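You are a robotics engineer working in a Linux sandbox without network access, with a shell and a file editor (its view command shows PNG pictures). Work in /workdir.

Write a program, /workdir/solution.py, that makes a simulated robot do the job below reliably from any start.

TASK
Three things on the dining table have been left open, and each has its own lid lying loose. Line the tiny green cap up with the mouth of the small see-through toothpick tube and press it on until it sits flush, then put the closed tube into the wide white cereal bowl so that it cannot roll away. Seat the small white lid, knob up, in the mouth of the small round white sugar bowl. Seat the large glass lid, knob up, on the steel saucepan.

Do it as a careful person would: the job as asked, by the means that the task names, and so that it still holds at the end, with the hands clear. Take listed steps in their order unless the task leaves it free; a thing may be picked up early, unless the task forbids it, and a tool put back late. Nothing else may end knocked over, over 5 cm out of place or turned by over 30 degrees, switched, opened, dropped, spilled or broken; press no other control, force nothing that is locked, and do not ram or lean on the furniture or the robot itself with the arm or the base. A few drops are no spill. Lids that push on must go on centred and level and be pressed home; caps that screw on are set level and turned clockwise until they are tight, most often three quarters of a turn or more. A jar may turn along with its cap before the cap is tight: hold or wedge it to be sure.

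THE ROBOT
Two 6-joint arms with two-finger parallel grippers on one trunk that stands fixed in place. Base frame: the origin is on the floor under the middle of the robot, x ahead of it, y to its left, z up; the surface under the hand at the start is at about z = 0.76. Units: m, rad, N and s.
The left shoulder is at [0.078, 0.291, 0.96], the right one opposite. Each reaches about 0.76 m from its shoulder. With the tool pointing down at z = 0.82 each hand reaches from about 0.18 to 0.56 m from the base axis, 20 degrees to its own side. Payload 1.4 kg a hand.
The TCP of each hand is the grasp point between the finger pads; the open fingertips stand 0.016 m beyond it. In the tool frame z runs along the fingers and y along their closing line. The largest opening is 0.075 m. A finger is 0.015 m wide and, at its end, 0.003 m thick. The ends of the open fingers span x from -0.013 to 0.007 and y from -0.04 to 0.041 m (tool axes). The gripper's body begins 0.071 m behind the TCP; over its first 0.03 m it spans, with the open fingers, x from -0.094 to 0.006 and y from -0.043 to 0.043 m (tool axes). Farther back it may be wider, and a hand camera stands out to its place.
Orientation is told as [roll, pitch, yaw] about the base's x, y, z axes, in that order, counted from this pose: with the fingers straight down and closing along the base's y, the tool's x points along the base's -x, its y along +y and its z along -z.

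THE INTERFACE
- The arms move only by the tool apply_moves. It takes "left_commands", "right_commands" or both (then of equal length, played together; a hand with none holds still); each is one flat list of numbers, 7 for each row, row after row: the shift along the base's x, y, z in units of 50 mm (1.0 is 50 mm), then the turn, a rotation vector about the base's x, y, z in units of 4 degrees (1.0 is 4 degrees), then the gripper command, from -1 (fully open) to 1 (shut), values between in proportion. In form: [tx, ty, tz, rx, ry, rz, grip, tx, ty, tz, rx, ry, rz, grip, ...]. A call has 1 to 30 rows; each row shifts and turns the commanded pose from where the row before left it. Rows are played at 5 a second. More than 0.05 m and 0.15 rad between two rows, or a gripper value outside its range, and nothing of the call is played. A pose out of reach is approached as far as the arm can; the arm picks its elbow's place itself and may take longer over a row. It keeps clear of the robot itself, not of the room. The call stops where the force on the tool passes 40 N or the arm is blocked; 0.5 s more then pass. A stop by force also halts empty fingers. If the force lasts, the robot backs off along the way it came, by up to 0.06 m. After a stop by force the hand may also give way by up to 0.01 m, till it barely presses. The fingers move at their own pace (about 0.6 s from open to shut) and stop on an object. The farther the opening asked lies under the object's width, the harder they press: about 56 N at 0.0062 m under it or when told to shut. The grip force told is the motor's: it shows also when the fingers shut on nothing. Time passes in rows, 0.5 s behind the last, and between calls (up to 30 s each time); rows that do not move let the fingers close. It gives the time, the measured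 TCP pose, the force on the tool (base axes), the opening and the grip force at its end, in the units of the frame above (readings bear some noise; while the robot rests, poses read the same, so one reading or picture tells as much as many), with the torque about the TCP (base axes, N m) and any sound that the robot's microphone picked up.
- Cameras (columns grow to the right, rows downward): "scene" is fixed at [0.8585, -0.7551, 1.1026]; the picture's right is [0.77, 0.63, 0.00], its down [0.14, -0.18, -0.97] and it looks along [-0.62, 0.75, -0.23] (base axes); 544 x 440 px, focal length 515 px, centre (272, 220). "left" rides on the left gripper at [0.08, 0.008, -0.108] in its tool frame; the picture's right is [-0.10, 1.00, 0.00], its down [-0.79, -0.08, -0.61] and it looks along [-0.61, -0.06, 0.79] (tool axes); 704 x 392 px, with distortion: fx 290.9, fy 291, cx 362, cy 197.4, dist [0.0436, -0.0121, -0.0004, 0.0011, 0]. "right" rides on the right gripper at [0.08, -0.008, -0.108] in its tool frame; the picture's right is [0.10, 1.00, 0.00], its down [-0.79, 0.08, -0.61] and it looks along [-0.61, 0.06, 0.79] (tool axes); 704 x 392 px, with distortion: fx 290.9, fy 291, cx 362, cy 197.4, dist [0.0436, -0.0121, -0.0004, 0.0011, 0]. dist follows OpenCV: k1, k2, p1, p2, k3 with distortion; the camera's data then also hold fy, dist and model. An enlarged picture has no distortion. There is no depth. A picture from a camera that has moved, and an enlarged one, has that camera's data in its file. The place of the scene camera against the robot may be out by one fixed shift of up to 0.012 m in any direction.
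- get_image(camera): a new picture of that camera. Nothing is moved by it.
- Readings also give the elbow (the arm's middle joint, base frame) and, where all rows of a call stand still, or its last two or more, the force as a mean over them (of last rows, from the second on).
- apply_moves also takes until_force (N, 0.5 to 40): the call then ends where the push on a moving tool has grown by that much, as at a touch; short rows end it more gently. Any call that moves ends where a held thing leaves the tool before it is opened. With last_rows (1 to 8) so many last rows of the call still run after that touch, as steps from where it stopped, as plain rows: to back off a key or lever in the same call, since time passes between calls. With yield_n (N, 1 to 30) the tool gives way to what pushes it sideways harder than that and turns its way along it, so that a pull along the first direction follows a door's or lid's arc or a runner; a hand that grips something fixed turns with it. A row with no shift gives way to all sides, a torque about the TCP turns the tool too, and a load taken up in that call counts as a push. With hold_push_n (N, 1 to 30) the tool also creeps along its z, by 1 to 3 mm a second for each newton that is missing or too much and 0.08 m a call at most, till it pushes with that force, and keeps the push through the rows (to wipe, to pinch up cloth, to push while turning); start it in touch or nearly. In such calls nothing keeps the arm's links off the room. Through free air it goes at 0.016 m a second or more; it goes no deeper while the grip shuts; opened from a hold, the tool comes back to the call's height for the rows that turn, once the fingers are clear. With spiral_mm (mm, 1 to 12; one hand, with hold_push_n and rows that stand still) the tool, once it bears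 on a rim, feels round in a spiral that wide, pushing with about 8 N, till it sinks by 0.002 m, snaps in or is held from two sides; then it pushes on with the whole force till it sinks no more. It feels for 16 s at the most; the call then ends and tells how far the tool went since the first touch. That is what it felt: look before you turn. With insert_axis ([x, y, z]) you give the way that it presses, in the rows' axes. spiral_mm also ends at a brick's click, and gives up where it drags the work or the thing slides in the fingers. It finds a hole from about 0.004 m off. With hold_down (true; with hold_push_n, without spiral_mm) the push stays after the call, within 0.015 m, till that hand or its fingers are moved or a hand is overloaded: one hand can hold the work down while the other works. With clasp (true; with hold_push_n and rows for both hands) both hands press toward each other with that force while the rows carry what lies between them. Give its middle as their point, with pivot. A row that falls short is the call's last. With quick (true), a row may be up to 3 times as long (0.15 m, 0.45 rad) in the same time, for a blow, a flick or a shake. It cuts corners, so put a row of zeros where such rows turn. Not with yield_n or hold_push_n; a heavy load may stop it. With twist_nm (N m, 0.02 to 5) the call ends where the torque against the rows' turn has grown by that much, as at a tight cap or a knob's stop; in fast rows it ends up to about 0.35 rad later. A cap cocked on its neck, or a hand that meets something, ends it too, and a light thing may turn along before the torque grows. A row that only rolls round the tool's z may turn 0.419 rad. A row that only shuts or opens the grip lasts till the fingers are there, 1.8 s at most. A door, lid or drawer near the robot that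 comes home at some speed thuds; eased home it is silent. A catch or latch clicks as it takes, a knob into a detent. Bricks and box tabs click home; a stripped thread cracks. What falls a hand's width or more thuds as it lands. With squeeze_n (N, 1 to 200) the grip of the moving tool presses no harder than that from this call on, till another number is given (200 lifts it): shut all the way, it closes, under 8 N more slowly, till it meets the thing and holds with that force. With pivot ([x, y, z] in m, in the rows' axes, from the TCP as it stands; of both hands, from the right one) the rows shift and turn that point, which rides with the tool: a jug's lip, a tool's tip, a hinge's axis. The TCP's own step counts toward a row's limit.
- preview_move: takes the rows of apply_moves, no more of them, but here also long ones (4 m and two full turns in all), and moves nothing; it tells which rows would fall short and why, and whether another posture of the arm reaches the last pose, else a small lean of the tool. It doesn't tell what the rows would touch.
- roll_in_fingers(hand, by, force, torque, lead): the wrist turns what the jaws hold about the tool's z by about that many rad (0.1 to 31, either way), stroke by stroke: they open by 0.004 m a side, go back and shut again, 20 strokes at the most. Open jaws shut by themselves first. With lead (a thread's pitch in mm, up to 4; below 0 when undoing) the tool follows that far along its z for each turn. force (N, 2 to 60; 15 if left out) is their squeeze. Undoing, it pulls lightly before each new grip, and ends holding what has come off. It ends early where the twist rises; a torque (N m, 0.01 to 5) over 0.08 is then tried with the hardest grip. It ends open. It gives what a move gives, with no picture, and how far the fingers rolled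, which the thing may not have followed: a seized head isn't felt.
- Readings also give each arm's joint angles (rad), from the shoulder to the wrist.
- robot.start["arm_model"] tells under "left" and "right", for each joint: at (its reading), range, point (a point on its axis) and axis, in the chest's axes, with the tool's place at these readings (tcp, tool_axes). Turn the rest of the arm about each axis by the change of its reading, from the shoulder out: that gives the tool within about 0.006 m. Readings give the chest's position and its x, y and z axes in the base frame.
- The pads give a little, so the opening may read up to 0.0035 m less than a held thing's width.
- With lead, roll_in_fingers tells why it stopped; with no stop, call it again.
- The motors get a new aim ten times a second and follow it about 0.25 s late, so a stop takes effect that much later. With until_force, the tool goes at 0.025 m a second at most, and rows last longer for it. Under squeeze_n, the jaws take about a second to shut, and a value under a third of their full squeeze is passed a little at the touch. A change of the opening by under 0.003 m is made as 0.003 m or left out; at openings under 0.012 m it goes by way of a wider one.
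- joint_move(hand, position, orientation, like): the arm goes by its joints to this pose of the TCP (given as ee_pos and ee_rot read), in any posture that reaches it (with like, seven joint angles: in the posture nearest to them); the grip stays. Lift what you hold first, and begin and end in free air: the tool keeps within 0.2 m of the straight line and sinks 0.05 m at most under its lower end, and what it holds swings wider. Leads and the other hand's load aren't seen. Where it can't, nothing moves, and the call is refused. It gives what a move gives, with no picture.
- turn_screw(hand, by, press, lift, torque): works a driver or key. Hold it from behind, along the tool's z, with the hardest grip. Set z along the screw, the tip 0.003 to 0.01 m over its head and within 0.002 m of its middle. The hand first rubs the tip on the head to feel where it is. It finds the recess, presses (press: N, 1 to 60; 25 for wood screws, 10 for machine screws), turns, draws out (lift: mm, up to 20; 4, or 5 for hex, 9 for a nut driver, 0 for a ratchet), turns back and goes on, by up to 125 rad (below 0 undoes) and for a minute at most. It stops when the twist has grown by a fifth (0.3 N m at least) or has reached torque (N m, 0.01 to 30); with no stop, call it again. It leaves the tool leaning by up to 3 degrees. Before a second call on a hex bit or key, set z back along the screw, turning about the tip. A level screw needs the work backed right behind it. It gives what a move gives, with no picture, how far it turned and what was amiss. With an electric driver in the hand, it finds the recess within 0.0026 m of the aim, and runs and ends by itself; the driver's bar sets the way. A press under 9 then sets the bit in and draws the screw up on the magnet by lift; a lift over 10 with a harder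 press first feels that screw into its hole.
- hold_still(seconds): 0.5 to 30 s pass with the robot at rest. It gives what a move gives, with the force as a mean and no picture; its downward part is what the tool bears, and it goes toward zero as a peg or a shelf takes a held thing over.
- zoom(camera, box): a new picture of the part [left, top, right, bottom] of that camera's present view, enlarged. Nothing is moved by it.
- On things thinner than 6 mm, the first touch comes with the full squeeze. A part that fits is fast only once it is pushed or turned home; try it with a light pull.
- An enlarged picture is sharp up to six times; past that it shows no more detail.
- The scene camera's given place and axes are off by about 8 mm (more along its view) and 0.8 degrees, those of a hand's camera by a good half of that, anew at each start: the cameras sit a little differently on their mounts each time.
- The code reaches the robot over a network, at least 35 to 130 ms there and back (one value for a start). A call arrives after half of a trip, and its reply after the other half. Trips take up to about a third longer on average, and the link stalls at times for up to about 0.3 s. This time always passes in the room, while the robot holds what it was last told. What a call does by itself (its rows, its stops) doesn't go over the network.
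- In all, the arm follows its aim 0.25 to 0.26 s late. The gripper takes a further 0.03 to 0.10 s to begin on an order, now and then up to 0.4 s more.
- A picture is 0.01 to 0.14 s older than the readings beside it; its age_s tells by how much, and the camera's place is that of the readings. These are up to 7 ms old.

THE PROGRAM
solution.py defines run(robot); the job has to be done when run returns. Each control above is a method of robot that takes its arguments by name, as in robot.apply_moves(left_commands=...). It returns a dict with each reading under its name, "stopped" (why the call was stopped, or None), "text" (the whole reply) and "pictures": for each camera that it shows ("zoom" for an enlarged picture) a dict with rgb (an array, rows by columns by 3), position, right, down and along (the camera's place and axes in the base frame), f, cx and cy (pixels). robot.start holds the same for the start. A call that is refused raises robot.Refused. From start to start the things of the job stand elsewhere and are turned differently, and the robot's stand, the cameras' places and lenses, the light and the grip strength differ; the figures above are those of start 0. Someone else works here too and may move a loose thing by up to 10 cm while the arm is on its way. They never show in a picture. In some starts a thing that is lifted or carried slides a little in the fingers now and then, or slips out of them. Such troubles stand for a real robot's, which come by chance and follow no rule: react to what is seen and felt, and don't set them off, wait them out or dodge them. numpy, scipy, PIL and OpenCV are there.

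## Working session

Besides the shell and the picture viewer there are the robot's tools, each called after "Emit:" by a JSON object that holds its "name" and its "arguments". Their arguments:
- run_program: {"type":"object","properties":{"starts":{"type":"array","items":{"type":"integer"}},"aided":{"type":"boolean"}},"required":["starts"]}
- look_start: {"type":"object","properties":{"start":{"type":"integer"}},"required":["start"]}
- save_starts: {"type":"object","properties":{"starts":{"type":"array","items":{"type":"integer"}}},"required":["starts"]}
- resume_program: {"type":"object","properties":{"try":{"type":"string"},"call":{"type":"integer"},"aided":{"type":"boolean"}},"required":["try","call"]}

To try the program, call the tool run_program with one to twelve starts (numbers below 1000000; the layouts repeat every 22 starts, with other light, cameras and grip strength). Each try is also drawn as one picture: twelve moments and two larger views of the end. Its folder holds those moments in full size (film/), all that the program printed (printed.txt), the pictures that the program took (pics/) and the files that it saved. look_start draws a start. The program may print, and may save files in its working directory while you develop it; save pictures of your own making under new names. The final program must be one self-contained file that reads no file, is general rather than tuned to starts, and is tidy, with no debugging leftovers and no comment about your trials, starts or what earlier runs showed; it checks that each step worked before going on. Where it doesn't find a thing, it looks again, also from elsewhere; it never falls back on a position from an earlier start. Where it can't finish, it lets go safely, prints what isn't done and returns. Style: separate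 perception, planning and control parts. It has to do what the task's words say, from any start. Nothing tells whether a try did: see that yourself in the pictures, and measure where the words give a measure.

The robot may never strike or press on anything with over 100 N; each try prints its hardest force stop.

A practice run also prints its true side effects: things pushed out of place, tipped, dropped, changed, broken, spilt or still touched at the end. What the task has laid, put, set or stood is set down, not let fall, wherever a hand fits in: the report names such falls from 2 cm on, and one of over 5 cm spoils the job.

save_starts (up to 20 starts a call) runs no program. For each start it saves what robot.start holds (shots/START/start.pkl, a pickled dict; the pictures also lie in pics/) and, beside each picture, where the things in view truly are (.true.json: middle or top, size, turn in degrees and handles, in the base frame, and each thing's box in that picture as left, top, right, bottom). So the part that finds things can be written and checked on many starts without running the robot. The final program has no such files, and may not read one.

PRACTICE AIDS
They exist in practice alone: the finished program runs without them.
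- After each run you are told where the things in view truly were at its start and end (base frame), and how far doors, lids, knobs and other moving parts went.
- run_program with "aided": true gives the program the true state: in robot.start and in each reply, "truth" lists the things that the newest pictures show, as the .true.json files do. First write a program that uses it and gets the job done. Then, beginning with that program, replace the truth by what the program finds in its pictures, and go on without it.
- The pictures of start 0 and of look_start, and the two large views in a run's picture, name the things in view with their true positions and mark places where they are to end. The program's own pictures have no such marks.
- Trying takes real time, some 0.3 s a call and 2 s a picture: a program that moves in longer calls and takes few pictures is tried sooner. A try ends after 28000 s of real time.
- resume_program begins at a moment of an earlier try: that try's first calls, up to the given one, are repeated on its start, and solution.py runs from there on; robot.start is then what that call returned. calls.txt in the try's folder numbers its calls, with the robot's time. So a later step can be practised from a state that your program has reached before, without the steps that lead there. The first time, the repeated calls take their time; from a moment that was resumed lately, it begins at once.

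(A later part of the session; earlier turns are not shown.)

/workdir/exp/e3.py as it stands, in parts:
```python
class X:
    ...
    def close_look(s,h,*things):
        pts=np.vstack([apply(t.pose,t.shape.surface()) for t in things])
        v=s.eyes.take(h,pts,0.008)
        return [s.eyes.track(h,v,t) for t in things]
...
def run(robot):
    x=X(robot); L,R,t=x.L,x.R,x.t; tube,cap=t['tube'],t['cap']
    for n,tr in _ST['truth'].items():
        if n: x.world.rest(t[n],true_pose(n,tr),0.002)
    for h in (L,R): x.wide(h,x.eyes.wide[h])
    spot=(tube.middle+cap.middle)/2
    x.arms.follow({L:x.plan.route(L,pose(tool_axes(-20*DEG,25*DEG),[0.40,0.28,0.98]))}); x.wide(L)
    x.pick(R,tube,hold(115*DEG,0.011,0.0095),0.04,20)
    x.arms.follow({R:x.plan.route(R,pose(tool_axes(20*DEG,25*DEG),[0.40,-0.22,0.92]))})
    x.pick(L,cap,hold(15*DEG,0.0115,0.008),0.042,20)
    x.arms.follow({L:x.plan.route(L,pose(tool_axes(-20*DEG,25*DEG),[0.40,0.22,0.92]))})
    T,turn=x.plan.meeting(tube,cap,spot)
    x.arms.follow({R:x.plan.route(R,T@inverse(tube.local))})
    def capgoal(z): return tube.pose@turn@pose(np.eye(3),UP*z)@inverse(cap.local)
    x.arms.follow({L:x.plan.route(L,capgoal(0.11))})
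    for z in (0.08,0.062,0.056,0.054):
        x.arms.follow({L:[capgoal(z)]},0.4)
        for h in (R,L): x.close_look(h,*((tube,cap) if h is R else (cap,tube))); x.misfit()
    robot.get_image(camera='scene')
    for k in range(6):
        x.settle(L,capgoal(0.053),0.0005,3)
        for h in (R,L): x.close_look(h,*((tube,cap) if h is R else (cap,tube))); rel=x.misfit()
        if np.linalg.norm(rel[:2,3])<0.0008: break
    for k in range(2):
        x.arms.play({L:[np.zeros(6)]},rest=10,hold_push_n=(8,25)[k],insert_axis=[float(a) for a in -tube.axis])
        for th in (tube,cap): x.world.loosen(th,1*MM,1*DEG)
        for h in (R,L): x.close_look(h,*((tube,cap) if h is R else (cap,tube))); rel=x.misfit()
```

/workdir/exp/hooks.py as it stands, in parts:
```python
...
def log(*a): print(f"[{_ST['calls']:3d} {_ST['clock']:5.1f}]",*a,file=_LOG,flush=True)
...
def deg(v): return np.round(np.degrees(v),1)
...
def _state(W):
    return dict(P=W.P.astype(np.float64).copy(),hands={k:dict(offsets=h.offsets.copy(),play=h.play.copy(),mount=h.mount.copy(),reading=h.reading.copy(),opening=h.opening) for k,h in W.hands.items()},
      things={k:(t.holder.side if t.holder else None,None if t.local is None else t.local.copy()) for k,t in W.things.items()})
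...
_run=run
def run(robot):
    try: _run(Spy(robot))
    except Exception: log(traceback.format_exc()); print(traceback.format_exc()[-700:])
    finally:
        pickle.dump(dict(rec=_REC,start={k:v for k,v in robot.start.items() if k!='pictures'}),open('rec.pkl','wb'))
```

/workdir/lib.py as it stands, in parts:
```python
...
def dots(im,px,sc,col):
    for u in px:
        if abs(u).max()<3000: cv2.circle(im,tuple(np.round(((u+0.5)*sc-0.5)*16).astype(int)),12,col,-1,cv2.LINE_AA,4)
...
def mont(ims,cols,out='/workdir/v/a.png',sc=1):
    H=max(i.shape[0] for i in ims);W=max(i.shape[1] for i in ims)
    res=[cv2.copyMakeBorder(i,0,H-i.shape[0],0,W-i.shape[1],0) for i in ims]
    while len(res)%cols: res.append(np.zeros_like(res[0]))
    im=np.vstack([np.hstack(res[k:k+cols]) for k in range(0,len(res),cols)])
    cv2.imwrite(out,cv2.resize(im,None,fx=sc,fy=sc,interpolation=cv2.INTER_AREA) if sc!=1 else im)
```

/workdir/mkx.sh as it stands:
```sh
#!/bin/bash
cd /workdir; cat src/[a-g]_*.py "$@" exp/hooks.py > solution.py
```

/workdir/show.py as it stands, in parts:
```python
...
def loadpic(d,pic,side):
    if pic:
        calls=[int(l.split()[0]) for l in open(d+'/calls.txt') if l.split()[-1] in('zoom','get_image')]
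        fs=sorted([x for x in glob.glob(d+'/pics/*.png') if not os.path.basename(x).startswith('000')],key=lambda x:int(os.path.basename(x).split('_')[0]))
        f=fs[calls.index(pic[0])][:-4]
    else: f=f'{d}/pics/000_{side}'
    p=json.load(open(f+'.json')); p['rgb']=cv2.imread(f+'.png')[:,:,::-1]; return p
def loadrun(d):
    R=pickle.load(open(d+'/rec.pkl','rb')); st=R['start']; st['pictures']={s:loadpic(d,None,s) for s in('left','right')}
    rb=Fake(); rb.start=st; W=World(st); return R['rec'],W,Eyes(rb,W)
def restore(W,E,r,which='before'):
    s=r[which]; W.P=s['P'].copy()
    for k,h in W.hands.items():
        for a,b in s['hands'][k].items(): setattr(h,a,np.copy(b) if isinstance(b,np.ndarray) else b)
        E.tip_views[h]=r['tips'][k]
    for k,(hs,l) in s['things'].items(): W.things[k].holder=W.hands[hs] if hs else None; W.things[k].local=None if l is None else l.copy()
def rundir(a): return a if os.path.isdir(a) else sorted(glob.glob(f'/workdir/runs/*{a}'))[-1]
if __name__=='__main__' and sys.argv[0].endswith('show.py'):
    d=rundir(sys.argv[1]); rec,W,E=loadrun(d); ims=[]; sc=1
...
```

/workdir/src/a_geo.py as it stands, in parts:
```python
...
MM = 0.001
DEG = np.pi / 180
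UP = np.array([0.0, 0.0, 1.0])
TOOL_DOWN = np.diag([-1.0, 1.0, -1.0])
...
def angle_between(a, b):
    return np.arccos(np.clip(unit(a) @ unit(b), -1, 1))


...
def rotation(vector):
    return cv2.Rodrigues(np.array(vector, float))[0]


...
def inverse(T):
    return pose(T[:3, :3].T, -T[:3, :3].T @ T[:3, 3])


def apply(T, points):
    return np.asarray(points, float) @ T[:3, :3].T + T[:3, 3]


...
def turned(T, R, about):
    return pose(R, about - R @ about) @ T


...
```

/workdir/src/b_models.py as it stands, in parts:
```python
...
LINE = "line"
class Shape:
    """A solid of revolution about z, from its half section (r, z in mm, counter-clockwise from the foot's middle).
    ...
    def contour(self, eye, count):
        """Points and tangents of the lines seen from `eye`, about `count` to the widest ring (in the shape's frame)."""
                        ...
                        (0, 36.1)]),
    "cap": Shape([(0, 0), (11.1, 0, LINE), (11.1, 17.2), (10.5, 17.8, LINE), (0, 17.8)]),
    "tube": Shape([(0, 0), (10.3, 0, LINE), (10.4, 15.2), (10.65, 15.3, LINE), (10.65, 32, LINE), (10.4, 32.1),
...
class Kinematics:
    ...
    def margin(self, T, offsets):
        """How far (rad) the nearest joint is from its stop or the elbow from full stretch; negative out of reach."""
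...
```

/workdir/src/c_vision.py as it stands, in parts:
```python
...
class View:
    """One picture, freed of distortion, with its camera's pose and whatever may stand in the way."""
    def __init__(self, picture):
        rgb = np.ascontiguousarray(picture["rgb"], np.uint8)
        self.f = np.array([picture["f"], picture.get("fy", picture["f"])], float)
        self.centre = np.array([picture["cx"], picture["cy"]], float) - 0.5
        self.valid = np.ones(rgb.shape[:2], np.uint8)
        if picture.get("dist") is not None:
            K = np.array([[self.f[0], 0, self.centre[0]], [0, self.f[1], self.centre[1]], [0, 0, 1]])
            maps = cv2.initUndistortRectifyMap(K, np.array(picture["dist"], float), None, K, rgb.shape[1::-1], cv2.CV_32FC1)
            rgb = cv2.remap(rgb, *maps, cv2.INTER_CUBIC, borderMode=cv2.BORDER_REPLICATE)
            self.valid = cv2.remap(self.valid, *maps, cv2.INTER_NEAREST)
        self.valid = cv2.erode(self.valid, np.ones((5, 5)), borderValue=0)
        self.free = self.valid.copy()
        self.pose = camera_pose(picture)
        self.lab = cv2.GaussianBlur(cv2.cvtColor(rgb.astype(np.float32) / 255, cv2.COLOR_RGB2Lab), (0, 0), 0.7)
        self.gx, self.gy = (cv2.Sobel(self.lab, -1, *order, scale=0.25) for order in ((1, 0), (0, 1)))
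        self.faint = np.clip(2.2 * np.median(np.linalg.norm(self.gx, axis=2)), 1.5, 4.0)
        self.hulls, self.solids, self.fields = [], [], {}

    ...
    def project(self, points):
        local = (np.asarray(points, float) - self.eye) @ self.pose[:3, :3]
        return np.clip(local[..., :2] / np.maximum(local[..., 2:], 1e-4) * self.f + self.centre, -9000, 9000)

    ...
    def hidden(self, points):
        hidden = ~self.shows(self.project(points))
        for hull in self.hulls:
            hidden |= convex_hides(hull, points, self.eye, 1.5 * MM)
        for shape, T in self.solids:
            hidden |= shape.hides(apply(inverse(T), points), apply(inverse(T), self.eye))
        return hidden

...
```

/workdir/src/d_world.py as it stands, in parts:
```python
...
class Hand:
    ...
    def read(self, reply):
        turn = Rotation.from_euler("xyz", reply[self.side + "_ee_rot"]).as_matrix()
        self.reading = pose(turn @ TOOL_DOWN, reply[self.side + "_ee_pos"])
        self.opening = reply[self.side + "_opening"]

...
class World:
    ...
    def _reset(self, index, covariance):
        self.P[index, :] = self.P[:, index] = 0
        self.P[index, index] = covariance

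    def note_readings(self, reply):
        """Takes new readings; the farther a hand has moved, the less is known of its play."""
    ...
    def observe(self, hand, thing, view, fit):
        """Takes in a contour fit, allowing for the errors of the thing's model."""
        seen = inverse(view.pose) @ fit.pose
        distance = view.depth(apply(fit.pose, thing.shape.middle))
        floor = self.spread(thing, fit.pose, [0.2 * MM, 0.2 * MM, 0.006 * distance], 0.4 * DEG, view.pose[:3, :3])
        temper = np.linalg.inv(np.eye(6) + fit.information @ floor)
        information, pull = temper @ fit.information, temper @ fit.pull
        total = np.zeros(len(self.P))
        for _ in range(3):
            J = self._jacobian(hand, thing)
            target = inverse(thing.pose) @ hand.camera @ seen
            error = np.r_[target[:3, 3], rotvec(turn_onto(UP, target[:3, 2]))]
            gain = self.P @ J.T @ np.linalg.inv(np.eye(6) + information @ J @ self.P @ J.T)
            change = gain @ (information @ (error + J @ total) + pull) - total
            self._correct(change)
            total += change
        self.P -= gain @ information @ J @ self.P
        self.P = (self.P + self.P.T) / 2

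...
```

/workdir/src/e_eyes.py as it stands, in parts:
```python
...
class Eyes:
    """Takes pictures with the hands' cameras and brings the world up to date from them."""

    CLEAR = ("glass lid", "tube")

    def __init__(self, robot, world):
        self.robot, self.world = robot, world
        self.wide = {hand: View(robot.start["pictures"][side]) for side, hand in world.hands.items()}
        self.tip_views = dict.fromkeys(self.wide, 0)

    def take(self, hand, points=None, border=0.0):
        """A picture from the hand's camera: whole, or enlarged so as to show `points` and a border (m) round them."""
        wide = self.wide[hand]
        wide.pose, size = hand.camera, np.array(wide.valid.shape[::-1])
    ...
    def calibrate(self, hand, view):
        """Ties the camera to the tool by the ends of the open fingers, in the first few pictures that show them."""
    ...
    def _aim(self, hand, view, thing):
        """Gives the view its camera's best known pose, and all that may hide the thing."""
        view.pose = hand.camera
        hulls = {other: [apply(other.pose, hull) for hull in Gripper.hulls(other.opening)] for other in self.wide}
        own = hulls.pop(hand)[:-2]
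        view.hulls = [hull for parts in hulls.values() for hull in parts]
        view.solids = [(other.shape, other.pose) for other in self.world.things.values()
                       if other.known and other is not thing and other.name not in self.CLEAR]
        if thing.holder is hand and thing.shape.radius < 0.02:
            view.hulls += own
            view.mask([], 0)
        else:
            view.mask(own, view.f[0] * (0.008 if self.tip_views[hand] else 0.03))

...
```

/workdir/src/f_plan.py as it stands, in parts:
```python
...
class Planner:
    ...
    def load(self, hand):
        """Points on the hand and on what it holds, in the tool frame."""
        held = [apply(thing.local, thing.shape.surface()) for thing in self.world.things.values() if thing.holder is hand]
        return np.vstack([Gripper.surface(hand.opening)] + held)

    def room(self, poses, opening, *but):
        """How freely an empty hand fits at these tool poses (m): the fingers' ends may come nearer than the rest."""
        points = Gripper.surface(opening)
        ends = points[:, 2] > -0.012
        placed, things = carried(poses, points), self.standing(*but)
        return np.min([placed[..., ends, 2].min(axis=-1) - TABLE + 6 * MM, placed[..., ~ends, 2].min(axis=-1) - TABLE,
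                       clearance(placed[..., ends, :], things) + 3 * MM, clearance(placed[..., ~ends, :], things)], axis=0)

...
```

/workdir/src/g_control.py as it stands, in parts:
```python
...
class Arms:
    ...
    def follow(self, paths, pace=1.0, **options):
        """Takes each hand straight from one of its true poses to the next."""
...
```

View /workdir/v/a.png

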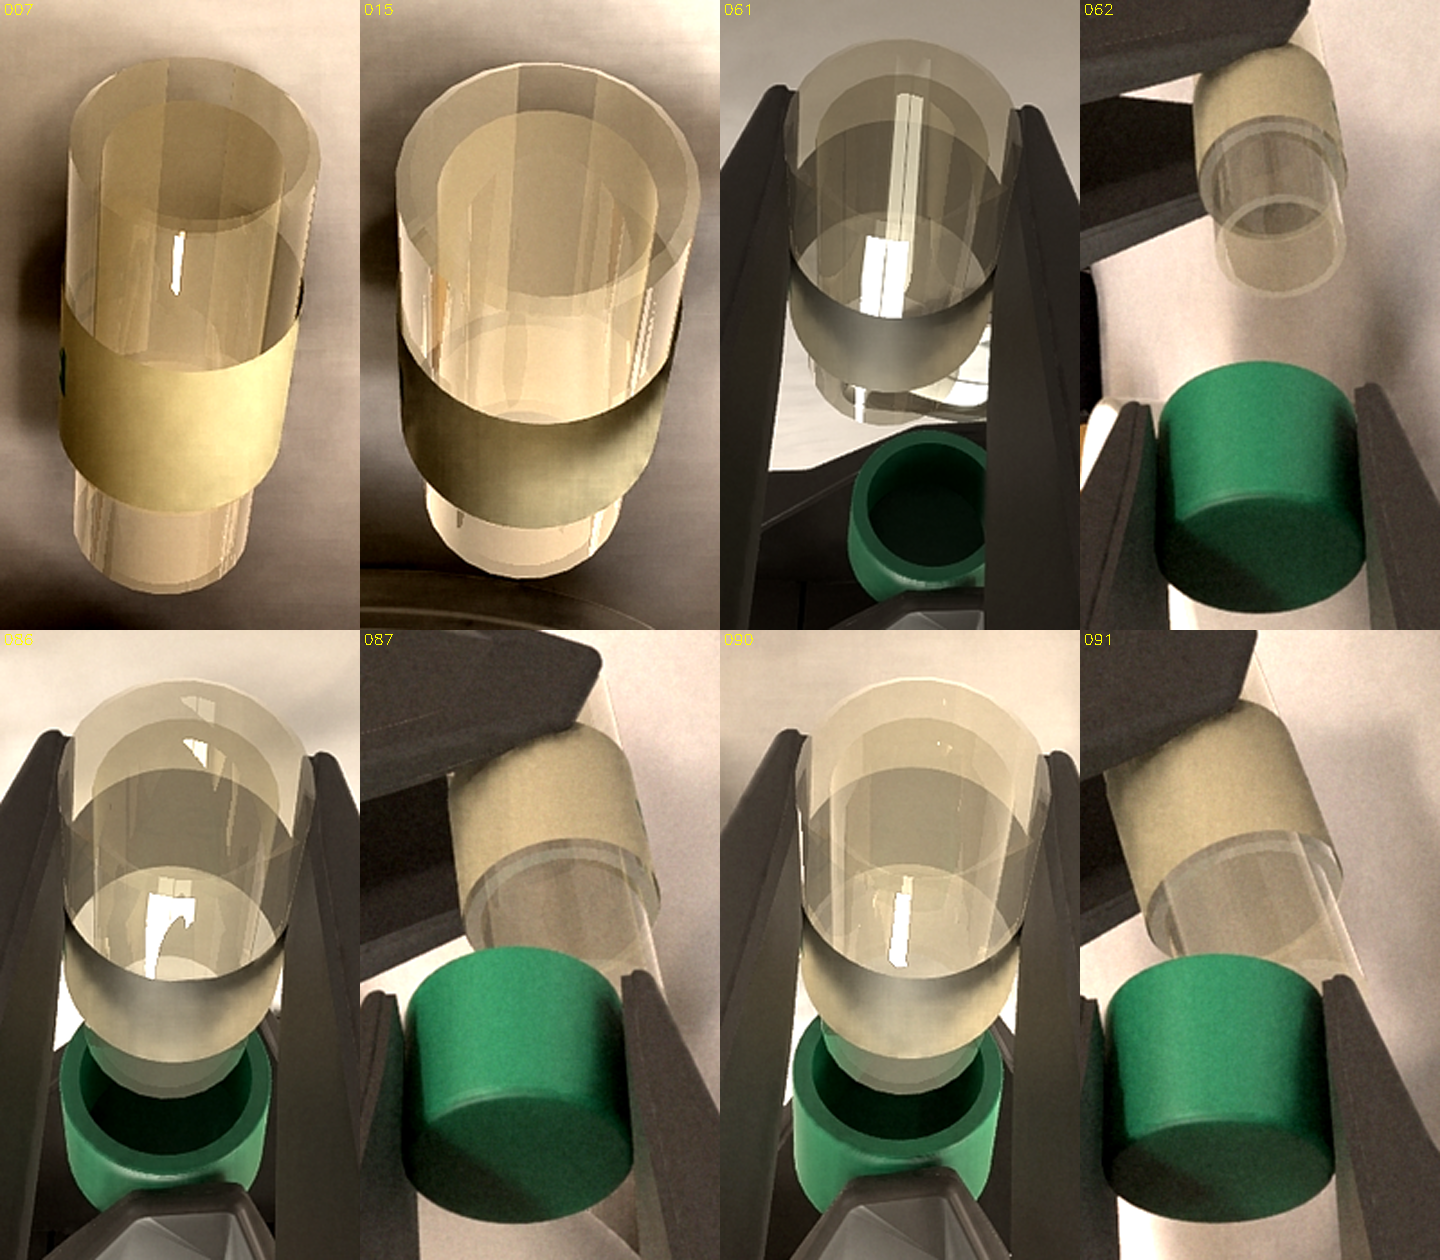

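```bash
cd /workdir && cat > replay.py <<'EOF'
# replay.py rundir [from to]: run the filter again over the recorded looks with the present code
exec(open('/workdir/show.py').read().split("if __name__")[0])
def mm(v): return np.round(np.asarray(v)*1000,1)
fits=[]; _fc=fit_contour
def fit_contour(*a,**k):
    r=_fc(*a,**k)
    if r: fits.append(r)
    return r
def replay(d,lo=0,hi=999,quiet=False,each=None):
    rec,W,E=loadrun(d); restore(W,E,rec[lo]); last=None; prev=rec[lo]['before']
    for i,r in list(enumerate(rec))[lo:hi]:
        s=r['before']; h=W.hands[r['side']]; th=W.things[r['thing']]
        rp={}
        for k,x in s['hands'].items():
            rp[k+'_ee_rot']=Rotation.from_matrix(x['reading'][:3,:3]@TOOL_DOWN.T).as_euler('xyz'); rp[k+'_ee_pos']=x['reading'][:3,3]; rp[k+'_opening']=x['opening']
        W.note_readings(rp)
        for k,(hs,l) in s['things'].items():
            t=W.things[k]; p=prev['things'][k]
            if hs!=p[0] or (l is None)!=(p[1] is None) or (l is not None and not np.allclose(l,p[1])):
                t.holder=W.hands[hs] if hs else None; t.local=None if l is None else l.copy(); W._reset(t.index,s['P'][t.index,t.index])
            elif l is not None: W.P[t.index,t.index]+=(s['P']-prev['P'])[t.index,t.index]
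        prev=r['after']
        if (r['pic'],r['side'])!=last:
            v=View(loadpic(d,r['pic'],r['side'])); last=(r['pic'],r['side'])
            if v.f[0]<300: E.calibrate(h,v)
        fits.clear(); a0=inverse(h.camera)@th.pose if th.known else None
        if r['kind']=='track' and not th.known: continue
        ok=getattr(E,r['kind'])(h,v,th,*r['args'][0],**r['args'][1])
        fs=sorted(fits,key=lambda f:-f.quality); tr=r['truth'].get(th.name); t=''
        if ok and a0 is not None:
            a1=inverse(h.camera)@th.pose; t+=f" innov {mm(apply(a1,th.shape.middle)-apply(a0,th.shape.middle))}"
        if ok and tr: t+=f" err {mm(th.middle-np.array(tr['centre'])+([0,0.083,0] if th.name=='saucepan' else 0))}"
        tu,ca=W.things['tube'],W.things['cap']
        if tu.holder and ca.holder:
            rel=inverse(tu.pose)@ca.pose; t+=f" rel {mm(rel[:3,3])} {np.round(np.degrees(rel[:2,2]),1)}"
            if r['truth']: t+=' true %.0f'%(1000*(np.array(r['truth']['cap']['centre'])-r['truth']['tube']['centre'])@tu.axis+16)
        if not quiet: print(f"#{i} {h.side[0]} {th.name} {int(r['ok'])}>{int(ok)} f{v.f[0]:.0f} faint{v.faint:.1f} q{np.round([x.quality for x in fs[:3]],2)} c{fs[0].coverage if fs else 0:.2f}{t}")
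        if each: each(i,r,W,E,h,v,th,ok,fs)
if sys.argv[0].endswith('replay.py'): replay(rundir(sys.argv[1]),*map(int,sys.argv[2:]))
EOF
python3 - <<'EOF'
def sub(f,a,b,c=1):
    s=open(f).read(); assert s.count(a)>=1,(f,a); open(f,'w').write(s.replace(a,b,c))
sub('src/c_vision.py','np.clip(2.2 * np.median(np.linalg.norm(self.gx, axis=2)), 1.5, 4.0)','np.clip(1.5 * np.median(np.linalg.norm(self.gx, axis=2)), 0.5, 4.0)')
sub('src/b_models.py','''Shape([(0, 0), (11.1, 0, LINE), (11.1, 17.2), (10.5, 17.8, LINE), (0, 17.8)])''','''Shape([(0, 16), (9, 16), (9, 0, LINE), (11, 0, LINE), (11, 17.2), (10.5, 17.8, LINE), (0, 17.8)])''')
sub('src/e_eyes.py','''    CLEAR = ("glass lid", "tube")

''','')
sub('src/e_eyes.py',''' and other.name not in self.CLEAR]''',''']''')
sub('src/d_world.py','[0.2 * MM, 0.2 * MM, 0.006 * distance]','[0.15 * MM, 0.15 * MM, 0.012 * distance]')
EOF
python3 replay.py 006_start17 | tail -48
```

```text
#24 r tube 1>1 f1225 faint0.5 q[0.68 0.68] c1.00 innov [-0.6  0.4  0.1] err [ 0.6 -0.6  0.6]
#25 r tube 1>1 f1175 faint0.5 q[0.67 0.67] c1.00 innov [-0.4  0.  -0.1] err [ 0.5 -0.6  0.6]
#26 r tube 1>1 f1139 faint0.5 q[0.71 0.71] c1.00 innov [ 0.1  0.3 -0.2] err [ 0.5 -0.6  0.6]
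#27 r tube 1>1 f1095 faint0.6 q[0.72 0.72] c1.00 innov [-0.1 -0.2 -0.2] err [ 0.4 -0.6  0.6]
#28 r tube 1>1 f1095 faint0.5 q[0.66 0.66] c0.62 innov [ 0.1  0.5 -0.5] err [-0.3  1.5  0.8]
#29 l cereal bowl 1>1 f291 faint0.9 q[0.83 0.83] c0.77 innov [ 1.   6.3 -1. ] err [ 0.2 -0.5 -0.2]
#30 l sugar lid 1>1 f291 faint0.9 q[0.77] c1.00 innov [-0.4  0.4  0.4] err [ 0.1 -0.7  0.2]
#31 l sugar bowl 1>1 f291 faint0.9 q[0.56] c0.79 innov [ 0.1 -0.1 -0.2] err [-0.9 -0.4  0.5]
#32 l glass lid 0>0 f291 faint0.9 q[] c0.00
#33 l saucepan 0>1 f291 faint0.9 q[0.7] c0.25 innov [-0.6  0.7  1.2] err [ 3.1 -1.2 -3.5]
#34 l cap 1>1 f291 faint0.9 q[0.88] c1.00 innov [1.1 1.  1.3] err [ 1.8  0.1 -0. ]
#35 l cap 1>1 f1712 faint0.8 q[0.86 0.86] c1.00 innov [-0.   0.4 -0.2] err [ 2. -0.  0.]
#36 l cap 1>1 f1477 faint0.8 q[0.84 0.37] c1.00 innov [1.  1.4 0.2] err [ 2.1 -0.1  0. ]
#37 l cap 1>1 f1355 faint0.9 q[0.81 0.79] c1.00 innov [0.3 1.  0.4] err [ 2.1 -0.1  0. ]
#38 l cap 1>1 f1251 faint0.9 q[0.78 0.76] c1.00 innov [-0.1  0.5  0.5] err [ 2.2 -0.1  0. ]
#39 l cap 1>1 f1211 faint0.8 q[0.81 0.14] c0.48 innov [0.1 2.1 1.2] err [ 2.5 -0.6  0.7] rel [109.1 285.  158. ] [-57.3  -0.3] true 146
#40 r tube 1>1 f850 faint0.5 q[0.47] c0.61 innov [ 0.1 -0.3  0.3] err [-2.4  2.3  2.7] rel [-1.6  1.  84.1] [ 0.3 -0.7] true 90
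#41 r cap 1>1 f850 faint0.5 q[0.85 0.1 ] c0.44 innov [6.6 2.6 2.2] err [ 0.3 -2.6  1.9] rel [-2.7  8.  86.6] [ 0.1 -1.2] true 90
#42 l cap 1>1 f707 faint0.9 q[0.85] c0.48 innov [0.1 0.  0.5] err [ 0.8 -3.7  1.4] rel [-2.6  7.8 85.6] [ 0.3 -1.4] true 90
#43 l tube 0>1 f707 faint0.9 q[0.42 0.41] c0.79 innov [-0.7 -1.1  0.6] err [0.5 0.5 1.4] rel [-2.3  7.8 86.9] [-0.  -1.4] true 90
#44 r tube 1>1 f889 faint0.6 q[0.47] c0.61 innov [ 0.  -0.   0.1] err [0.5 0.6 1.2] rel [-2.  -0.1 70.2] [-0.2 -0.7] true 73
#45 r cap 1>1 f889 faint0.6 q[0.86 0.86] c0.73 innov [ 0.3 -0.5 -0.2] err [ 0.9 -2.8  0.5] rel [-1.6  0.2 69.8] [-0.4 -0.5] true 73
#46 l cap 1>1 f694 faint0.9 q[0.86] c0.47 innov [0.  0.  0.3] err [ 1.4 -3.7 -0. ] rel [-1.5 -0.1 68.9] [-0.3 -0.6] true 73
#47 l tube 0>0 f694 faint0.9 q[0.37 0.37] c0.80 rel [-1.5 -0.1 68.9] [-0.3 -0.6] true 73
#48 r tube 1>1 f910 faint0.6 q[0.45] c0.61 innov [-0.  -0.   0.1] err [0.6 0.7 1. ] rel [-2.7  0.7 61. ] [-0.3 -0.6] true 64
#49 r cap 1>1 f910 faint0.6 q[0.87 0.87] c0.69 innov [ 0.3 -0.2 -0.1] err [ 1.5 -2.8  1.1] rel [-2.6  1.  60.8] [-0.4 -0.5] true 64
#50 l cap 1>1 f728 faint0.9 q[0.87] c0.48 innov [0.  0.  0.2] err [ 1.8 -3.7  0.9] rel [-2.8  0.9 59.9] [-0.3 -0.5] true 64
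#51 l tube 0>1 f728 faint0.9 q[0.4 0.4] c0.71 innov [-0.2 -0.7  0.3] err [0.7 0.4 1. ] rel [-2.6  0.7 60.7] [-0.3 -0.5] true 64
#52 r tube 1>1 f904 faint0.5 q[0.46] c0.61 innov [-0.  -0.   0.1] err [0.6 0.5 0.9] rel [-3.6 -0.  58.1] [-0.4 -0.5] true 61
#53 r cap 1>1 f904 faint0.5 q[0.84 0.84] c0.71 innov [ 0.4 -0.2 -0. ] err [ 1.4 -2.8  0.8] rel [-3.4  0.3 58. ] [-0.5 -0.4] true 61
#54 l cap 1>1 f733 faint0.9 q[0.88] c0.47 innov [0.  0.  0.1] err [ 1.6 -3.6  0.5] rel [-3.4  0.2 57.2] [-0.4 -0.5] true 61
#55 l tube 0>1 f733 faint0.9 q[0.41 0.41] c0.69 innov [ 0.2 -0.2  0. ] err [0.6 0.5 0.8] rel [-3.6  0.1 57.4] [-0.4 -0.5] true 61
#56 r tube 1>1 f990 faint0.6 q[0.5] c0.61 innov [0. 0. 0.] err [1.5 0.5 0.6] rel [ 2.2  0.5 53.8] [-0.7 -0. ] true 56
#57 r cap 1>1 f990 faint0.6 q[0.86 0.86] c0.42 innov [ 0.4 -0.8 -0.1] err [ 1.4 -2.8  0.7] rel [ 2.9  0.8 53.4] [-0.7  0.1] true 56
#58 l cap 1>1 f757 faint0.9 q[0.86] c0.48 innov [0.  0.  0.1] err [ 1.5 -3.5  0.1] rel [ 3.2  0.7 52.5] [-0.7 -0. ] true 56
#59 l tube 0>1 f757 faint0.9 q[0.44 0.43] c0.60 innov [ 0.4 -0.4  0. ] err [1.6 0.5 0.6] rel [ 2.7  0.5 52.8] [-0.7 -0. ] true 56
#60 r tube 1>1 f957 faint0.6 q[0.45] c0.61 innov [-0.  0.  0.] err [1.4 0.6 0.2] rel [-0.9 -0.6 53.3] [-0.5 -0.2] true 56
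#61 r cap 1>1 f957 faint0.6 q[0.85 0.85] c0.67 innov [ 0.6 -0.8 -0. ] err [ 1.9 -2.8  0.7] rel [-0.1 -0.1 52.9] [-0.5 -0.2] true 56
#62 l cap 1>1 f752 faint0.9 q[0.86] c0.48 innov [-0.   0.   0.1] err [ 2.5 -3.3  0.3] rel [-0.  -0.6 52.3] [-0.5 -0.2] true 56
#63 l tube 0>1 f752 faint0.9 q[0.42 0.41] c0.61 innov [ 0.2 -0.1  0. ] err [1.6 0.6 0.3] rel [-0.3 -0.7 52.4] [-0.5 -0.2] true 56
#64 r tube 1>1 f918 faint0.5 q[0.61 0.6 ] c0.53 innov [-0.1 -0.5  0.4] err [1.  1.6 0.4] rel [-8.  -0.4 44.3] [-3.7  1.3] true 49
#65 r cap 1>1 f918 faint0.5 q[0.85 0.85] c0.63 innov [ 0.6 -0.   0.7] err [ 1.  -2.9  0.8] rel [-7.6  0.2 44.8] [-4.   1.7] true 49
#66 l cap 1>1 f777 faint0.9 q[0.87 0.87] c0.45 innov [-0.1  0.   0.3] err [ 1.1 -3.7  0.6] rel [-7.7  0.3 44. ] [-3.7  1.3] true 49
#67 l tube 0>1 f777 faint0.9 q[0.69 0.44] c0.45 innov [-1.6 -1.5  0.7] err [1.3 0.3 0.8] rel [-6.4  0.2 45.8] [-4.1  1.4] true 49
#68 r tube 1>1 f911 faint0.6 q[0.62 0.62] c0.57 innov [ 0.1 -0.1 -0. ] err [-1.1  3.5  0.4] rel [-7.8 -3.4 40.9] [-11.9   7.3] true 48
#69 r cap 1>1 f911 faint0.6 q[0.45 0.38] c0.47 innov [1.2 0.9 0.7] err [ 1.  -4.   1.5] rel [-8.3 -2.2 41.8] [-11.5   7.8] true 48
#70 l cap 1>0 f777 faint0.9 q[0.36 0.34] c0.44 rel [-8.3 -2.5 40.8] [-11.4   7.8] true 48
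#71 l tube 0>1 f777 faint0.9 q[0.75 0.19] c0.41 innov [-2.8 -2.5  1.2] err [-0.6  1.1  1. ] rel [-6.9 -2.5 43.9] [-11.7   7.8] true 48
```

```bash
cd /workdir && cat > t12.py <<'EOF'
exec(open('/workdir/replay.py').read().split("if sys.argv[0]")[0])
want=[int(a) for a in sys.argv[2:]]; ims=[]
def each(i,r,W,E,h,v,th,ok,fs):
    if i in want:
        sc=2.4; im=bgr(v).astype(float); c=v.project(th.middle).astype(int); x0=int(np.clip(c[0]-145,0,704-290)); y0=int(np.clip(c[1]-145,0,390-290))
        lo,hi=np.percentile(im[y0:y0+290,x0:x0+290],[1,98]); im=((im-lo)/(hi-lo)*255).clip(0,255).astype(np.uint8)
        im=cv2.resize(im,None,fx=sc,fy=sc,interpolation=cv2.INTER_CUBIC)
        P,_=v.contour(th.shape,fs[0].pose,70); dots(im,v.project(P[~v.hidden(P)]),sc,(0,0,255))
        im=im[int(y0*sc):int((y0+290)*sc),int(x0*sc):int((x0+290)*sc)].copy(); cv2.putText(im,f'#{i} q{fs[0].quality:.2f}',(3,14),0,0.5,(0,255,255),1); ims.append(im)
replay(rundir(sys.argv[1]),0,max(want)+1,True,each); mont(ims,2)
EOF
python3 t12.py 006_start17 38 42 43 67
```

```text
(no output)
```

View /workdir/v/a.png

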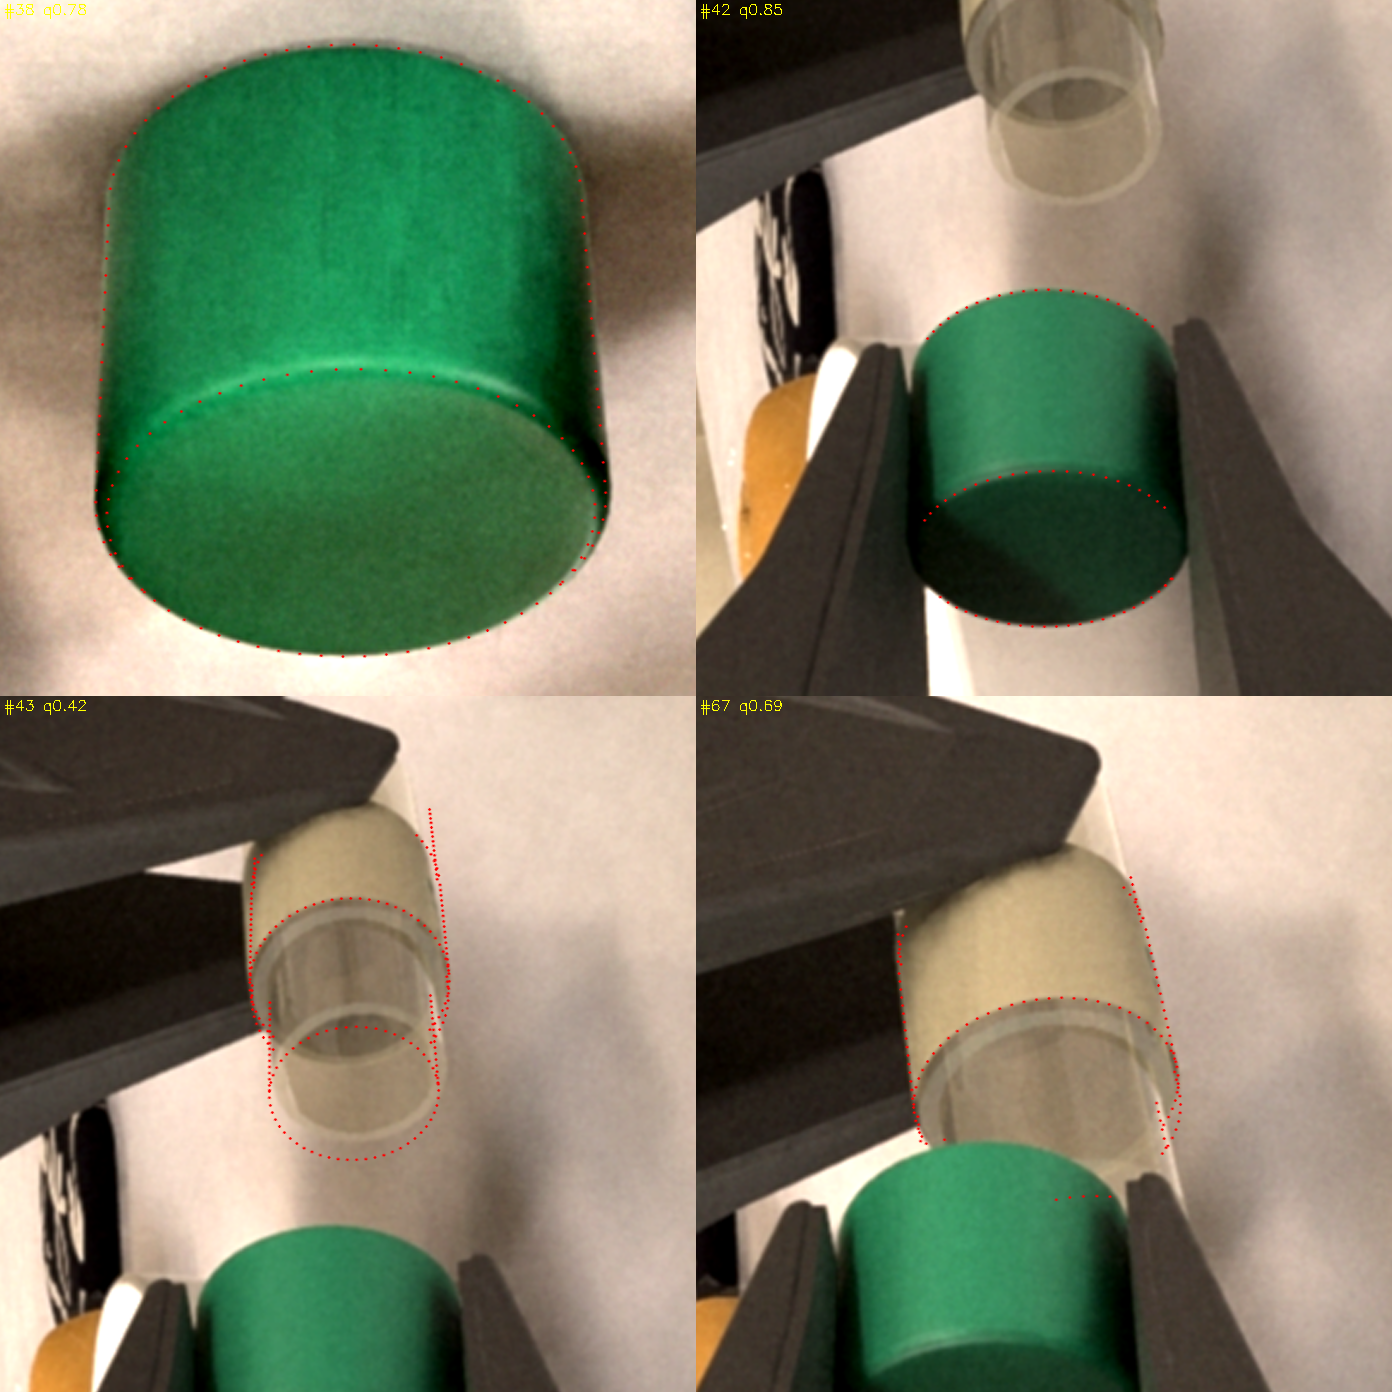

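```bash
cd /workdir && cat >> exp/hooks.py <<'EOF'
def dump_state(x,tag):
    pickle.dump(dict(state=_state(x.world),aims={h.side:T for h,T in x.arms.aims.items()},grips={h.side:g for h,g in x.arms.grips.items()},tips={h.side:n for h,n in x.eyes.tip_views.items()},start=dict(x.robot.start),calls=_ST['calls'],extra=getattr(x,'extra',None)),open(f'state_{tag}.pkl','wb'))
    log('STATE',tag,'at call',_ST['calls']); print('state',tag,_ST['calls'])
def resumed(cls,robot,path):
    d=pickle.load(open('/workdir/runs/'+path,'rb')); now=robot.start; robot.start=d['start']; x=cls(robot); s=d['state']; W=x.world; W.P=s['P']; x.extra=d['extra']
    for k,h in W.hands.items():
        for a,b in s['hands'][k].items(): setattr(h,a,b)
        x.arms.aims[h]=d['aims'][k]; x.arms.grips[h]=d['grips'][k]; x.eyes.tip_views[h]=d['tips'][k]
    for k,(hs,l) in s['things'].items(): W.things[k].holder=W.hands[hs] if hs else None; W.things[k].local=l
    _ST['calls']=d['calls']; _ST['start']=d['start']
    for k in('left','right'): cv2.imwrite(f'start_{k}.png',d['start']['pictures'][k]['rgb'][:,:,::-1])
    return x
EOF
python3 - <<'EOF'
def sub(f,a,b,c=1):
    s=open(f).read(); assert s.count(a)>=1,(f,a); open(f,'w').write(s.replace(a,b,c))
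sub('exp/hooks.py',"start={k:v for k,v in robot.start.items() if k!='pictures'})","start=dict(_ST.get('start',robot.start)))")
sub('show.py',"st['pictures']={s:loadpic(d,None,s) for s in('left','right')}","st['pictures']=st.get('pictures') or {s:loadpic(d,None,s) for s in('left','right')}")
s=open('exp/e3.py').read()
head,tail=s.split("def run(robot):")
open('exp/x.py','w').write(head)
tail=tail.split("    for z in (0.08")[0]
open('exp/e4.py','w').write("def run(robot):"+tail+'''    x.extra=turn; dump_state(x,'met')
    for a in (0,20,38):
        G=capgoal(0.09); G=turned(G,rotation(-G[:3,1]*a*DEG),apply(tube.pose,UP*0.04)); log(a,L.margin(G),x.plan.room(G,0.03),deg(angle_between(tube.axis,apply(G,L.mount[:3,3])-tube.middle)))
        if L.margin(G)>0 and x.plan.room(G,0.03)>0.01:
            x.arms.follow({L:[G]},0.5); x.close_look(L,tube); x.close_look(R,cap)
''')
EOF
./mkx.sh exp/x.py exp/e4.py
```

```text
(no output)
```

Emit:
{"name": "run_program", "arguments": {"starts": [17,2], "aided": true}}

```text
start 17: the program ran to its end; ended at 72 s after 50 calls; force stops 0; side effects: pick tube is still touched; pick tube/cap is still touched; picture: runs/007_start17/film.png
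truly, at the start (base frame, m): sugar bowl lid middle [0.419, -0.182, 0.778], turned -77.0 degrees; sugar bowl middle [0.528, -0.304, 0.792], turned 19.0 degrees; toothpick tube middle [0.475, -0.001, 0.77], turned 90.0 degrees; cereal bowl middle [0.58, -0.01, 0.794], turned 90.0 degrees; saucepan lid middle [0.317, 0.33, 0.789], turned 124.0 degrees; saucepan middle [0.58, 0.313, 0.809], turned 90.0 degrees; lid middle [0.45, 0.09, 0.769], turned 90.0 degrees; lid middle [0.55, -0.755, 0.997], turned 90.0 degrees; orange flask middle [0.55, -0.755, 0.884], turned 90.0 degrees
truly, at the end (base frame, m): sugar bowl lid middle [0.419, -0.182, 0.778], turned -77.0 degrees; sugar bowl middle [0.528, -0.304, 0.792], turned 19.0 degrees; toothpick tube middle [0.426, -0.023, 0.816], turned 174.0 degrees; cereal bowl middle [0.58, -0.01, 0.794], turned 90.0 degrees; saucepan lid middle [0.317, 0.33, 0.789], turned 124.0 degrees; saucepan middle [0.58, 0.313, 0.809], turned 90.0 degrees; lid middle [0.39, 0.038, 0.834], turned -180.0 degrees; bag of snacks middle [0.854, -0.004, 0.792]
state met 41

start 2: the program ran to its end; ended at 76 s after 55 calls; force stops 0; side effects: pick tube is still touched; pick tube/cap is still touched; cereal bowl is still touched; picture: runs/007_start2/film.png
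truly, at the start (base frame, m): sugar bowl lid middle [0.391, -0.123, 0.778], turned 54.0 degrees; sugar bowl middle [0.625, -0.208, 0.792], turned 174.0 degrees; toothpick tube middle [0.475, 0.049, 0.77], turned 90.0 degrees; cereal bowl middle [0.58, 0.04, 0.794], turned 90.0 degrees; saucepan lid middle [0.297, 0.252, 0.789], turned -171.0 degrees; saucepan middle [0.58, 0.363, 0.809], turned 90.0 degrees; lid middle [0.45, 0.14, 0.769], turned 90.0 degrees; lid middle [0.55, -0.705, 0.997], turned 90.0 degrees; orange flask middle [0.55, -0.705, 0.884], turned 90.0 degrees
truly, at the end (base frame, m): sugar bowl lid middle [0.391, -0.123, 0.778], turned 54.0 degrees; sugar bowl middle [0.625, -0.208, 0.792], turned 174.0 degrees; toothpick tube middle [0.469, 0.033, 0.836], turned 154.0 degrees; cereal bowl middle [0.529, -0.048, 0.794], turned 91.0 degrees; saucepan lid middle [0.297, 0.252, 0.789], turned -171.0 degrees; saucepan middle [0.58, 0.363, 0.809], turned 90.0 degrees; lid middle [0.436, 0.089, 0.87], turned 138.0 degrees; bag of snacks middle [0.854, 0.046, 0.792]
state met 46
```

```bash
cd /workdir && tail -22 runs/007_start2/log.txt | cut -c1-250; ls runs/007_start*/pics | grep zoom.png | tr '\n' ' '
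```

```text
[ 40  51.0] settle [ 0.3 -0.3  0.4] [-0.1  0.1 -0.1]
[ 40  51.0] local before [-0.5 -0.2 -0.2]
[ 41  53.6]     apply_moves ['l3 F[3.13, -1.31, -0.83] o0.0218 g16.3'] {'squeeze_n': 20}  
[ 42  55.3]     apply_moves ['l5 F[2.07, -0.97, -1.69] o0.0218 g15.8']   
[ 43  55.3] #39 track l cap OK f1322 q[0.8  0.79] c0.48 innov [-0.1  0.6  0.2] 0.9 at [0.4371 0.1448 0.8119] ax [ 0. -0.  1.] err [-0.9 -0.2 -0.1] 0.3s
[ 43  55.3] local after [-0.7 -0.1 -0.2] [ 0.  -0.9 -0. ]
[ 44  59.5]     apply_moves ['l16 F[4.98, -2.0, 0.67] o0.0218 g16.4']   
[ 45  64.3]     apply_moves ['r17 F[0.55, 0.24, 2.71] o0.0201 g16.7']   
[ 46  68.6]     apply_moves ['l16 F[-2.94, -0.45, 1.11] o0.0218 g16.3']   
[ 46  68.6] STATE met at call 46
[ 46  68.6] 0 0.5252655649645938 0.039355043321847916 33.2
[ 47  69.8]     apply_moves ['l3 F[1.08, 1.06, 2.01] o0.0218 g16.5']   
[ 48  69.8] #40 track l tube OK f1279 q[0.55 0.28] c0.80 innov [ 1.  -1.7  0.1] 1.0 at [0.4667 0.0339 0.837 ] ax [-0.    0.87  0.5 ] err [-2.3  0.9  1. ] 0.3s
[ 49  69.8] #41 track r cap OK f1753 q[0.88 0.32] c0.68 innov [1.5 2.7 0.4] 1.2 at [0.4685 0.0992 0.8835] ax [-0.01  0.86  0.52] err [-2.5 -0.8 -0.5] 0.3s
[ 49  69.8] 20 0.5774920316110103 0.04 52.0
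[ 50  72.7]     apply_moves ['l8 F[4.43, -0.19, -3.67] o0.0218 g16.7']   
[ 51  72.7] #42 track l tube OK f1077 q[0.55 0.38] c0.76 innov [-1.9  0.9 -0.5] 0.4 at [0.4677 0.0335 0.8363] ax [0.   0.87 0.5 ] err [-1.3  0.5  0.3] 0.3s
[ 52  72.7] #43 track r cap OK f1725 q[0.87 0.87] c0.35 innov [ 0.5  0.5 -0. ] 0.7 at [0.4478 0.0957 0.8657] ax [-0.33  0.82  0.48] err [-2.2 -0.3 -0.3] 0.3s
[ 52  72.7] 38 0.1767495084163962 0.039500001817941666 69.5
[ 53  75.5]     apply_moves ['l7 F[0.82, 0.85, 2.73] o0.0218 g16.1']   
[ 54  75.5] #44 track l tube OK f978 q[0.5 0.5] c0.83 innov [ 0.2  3.6 -0.4] 0.3 at [0.4683 0.0347 0.8363] ax [0.   0.87 0.49] err [-0.7  1.7  0.3] 0.3s
[ 55  75.5] #45 track r cap MISS f1752 q[0.18] c0.10  0.2s
007_zoom.png 009_zoom.png 011_zoom.png 018_zoom.png 022_zoom.png 027_zoom.png 030_zoom.png 032_zoom.png 038_zoom.png 046_zoom.png 053_zoom.png 054_zoom.png 056_zoom.png 057_zoom.png 060_zoom.png 061_zoom.png 006_zoom.png 008_zoom.png 010_zoom.png 018_zoom.png 028_zoom.png 033_zoom.png 036_zoom.png 038_zoom.png 046_zoom.png 051_zoom.png 058_zoom.png 059_zoom.png 061_zoom.png 062_zoom.png 065_zoom.png 066_zoom.png 
```

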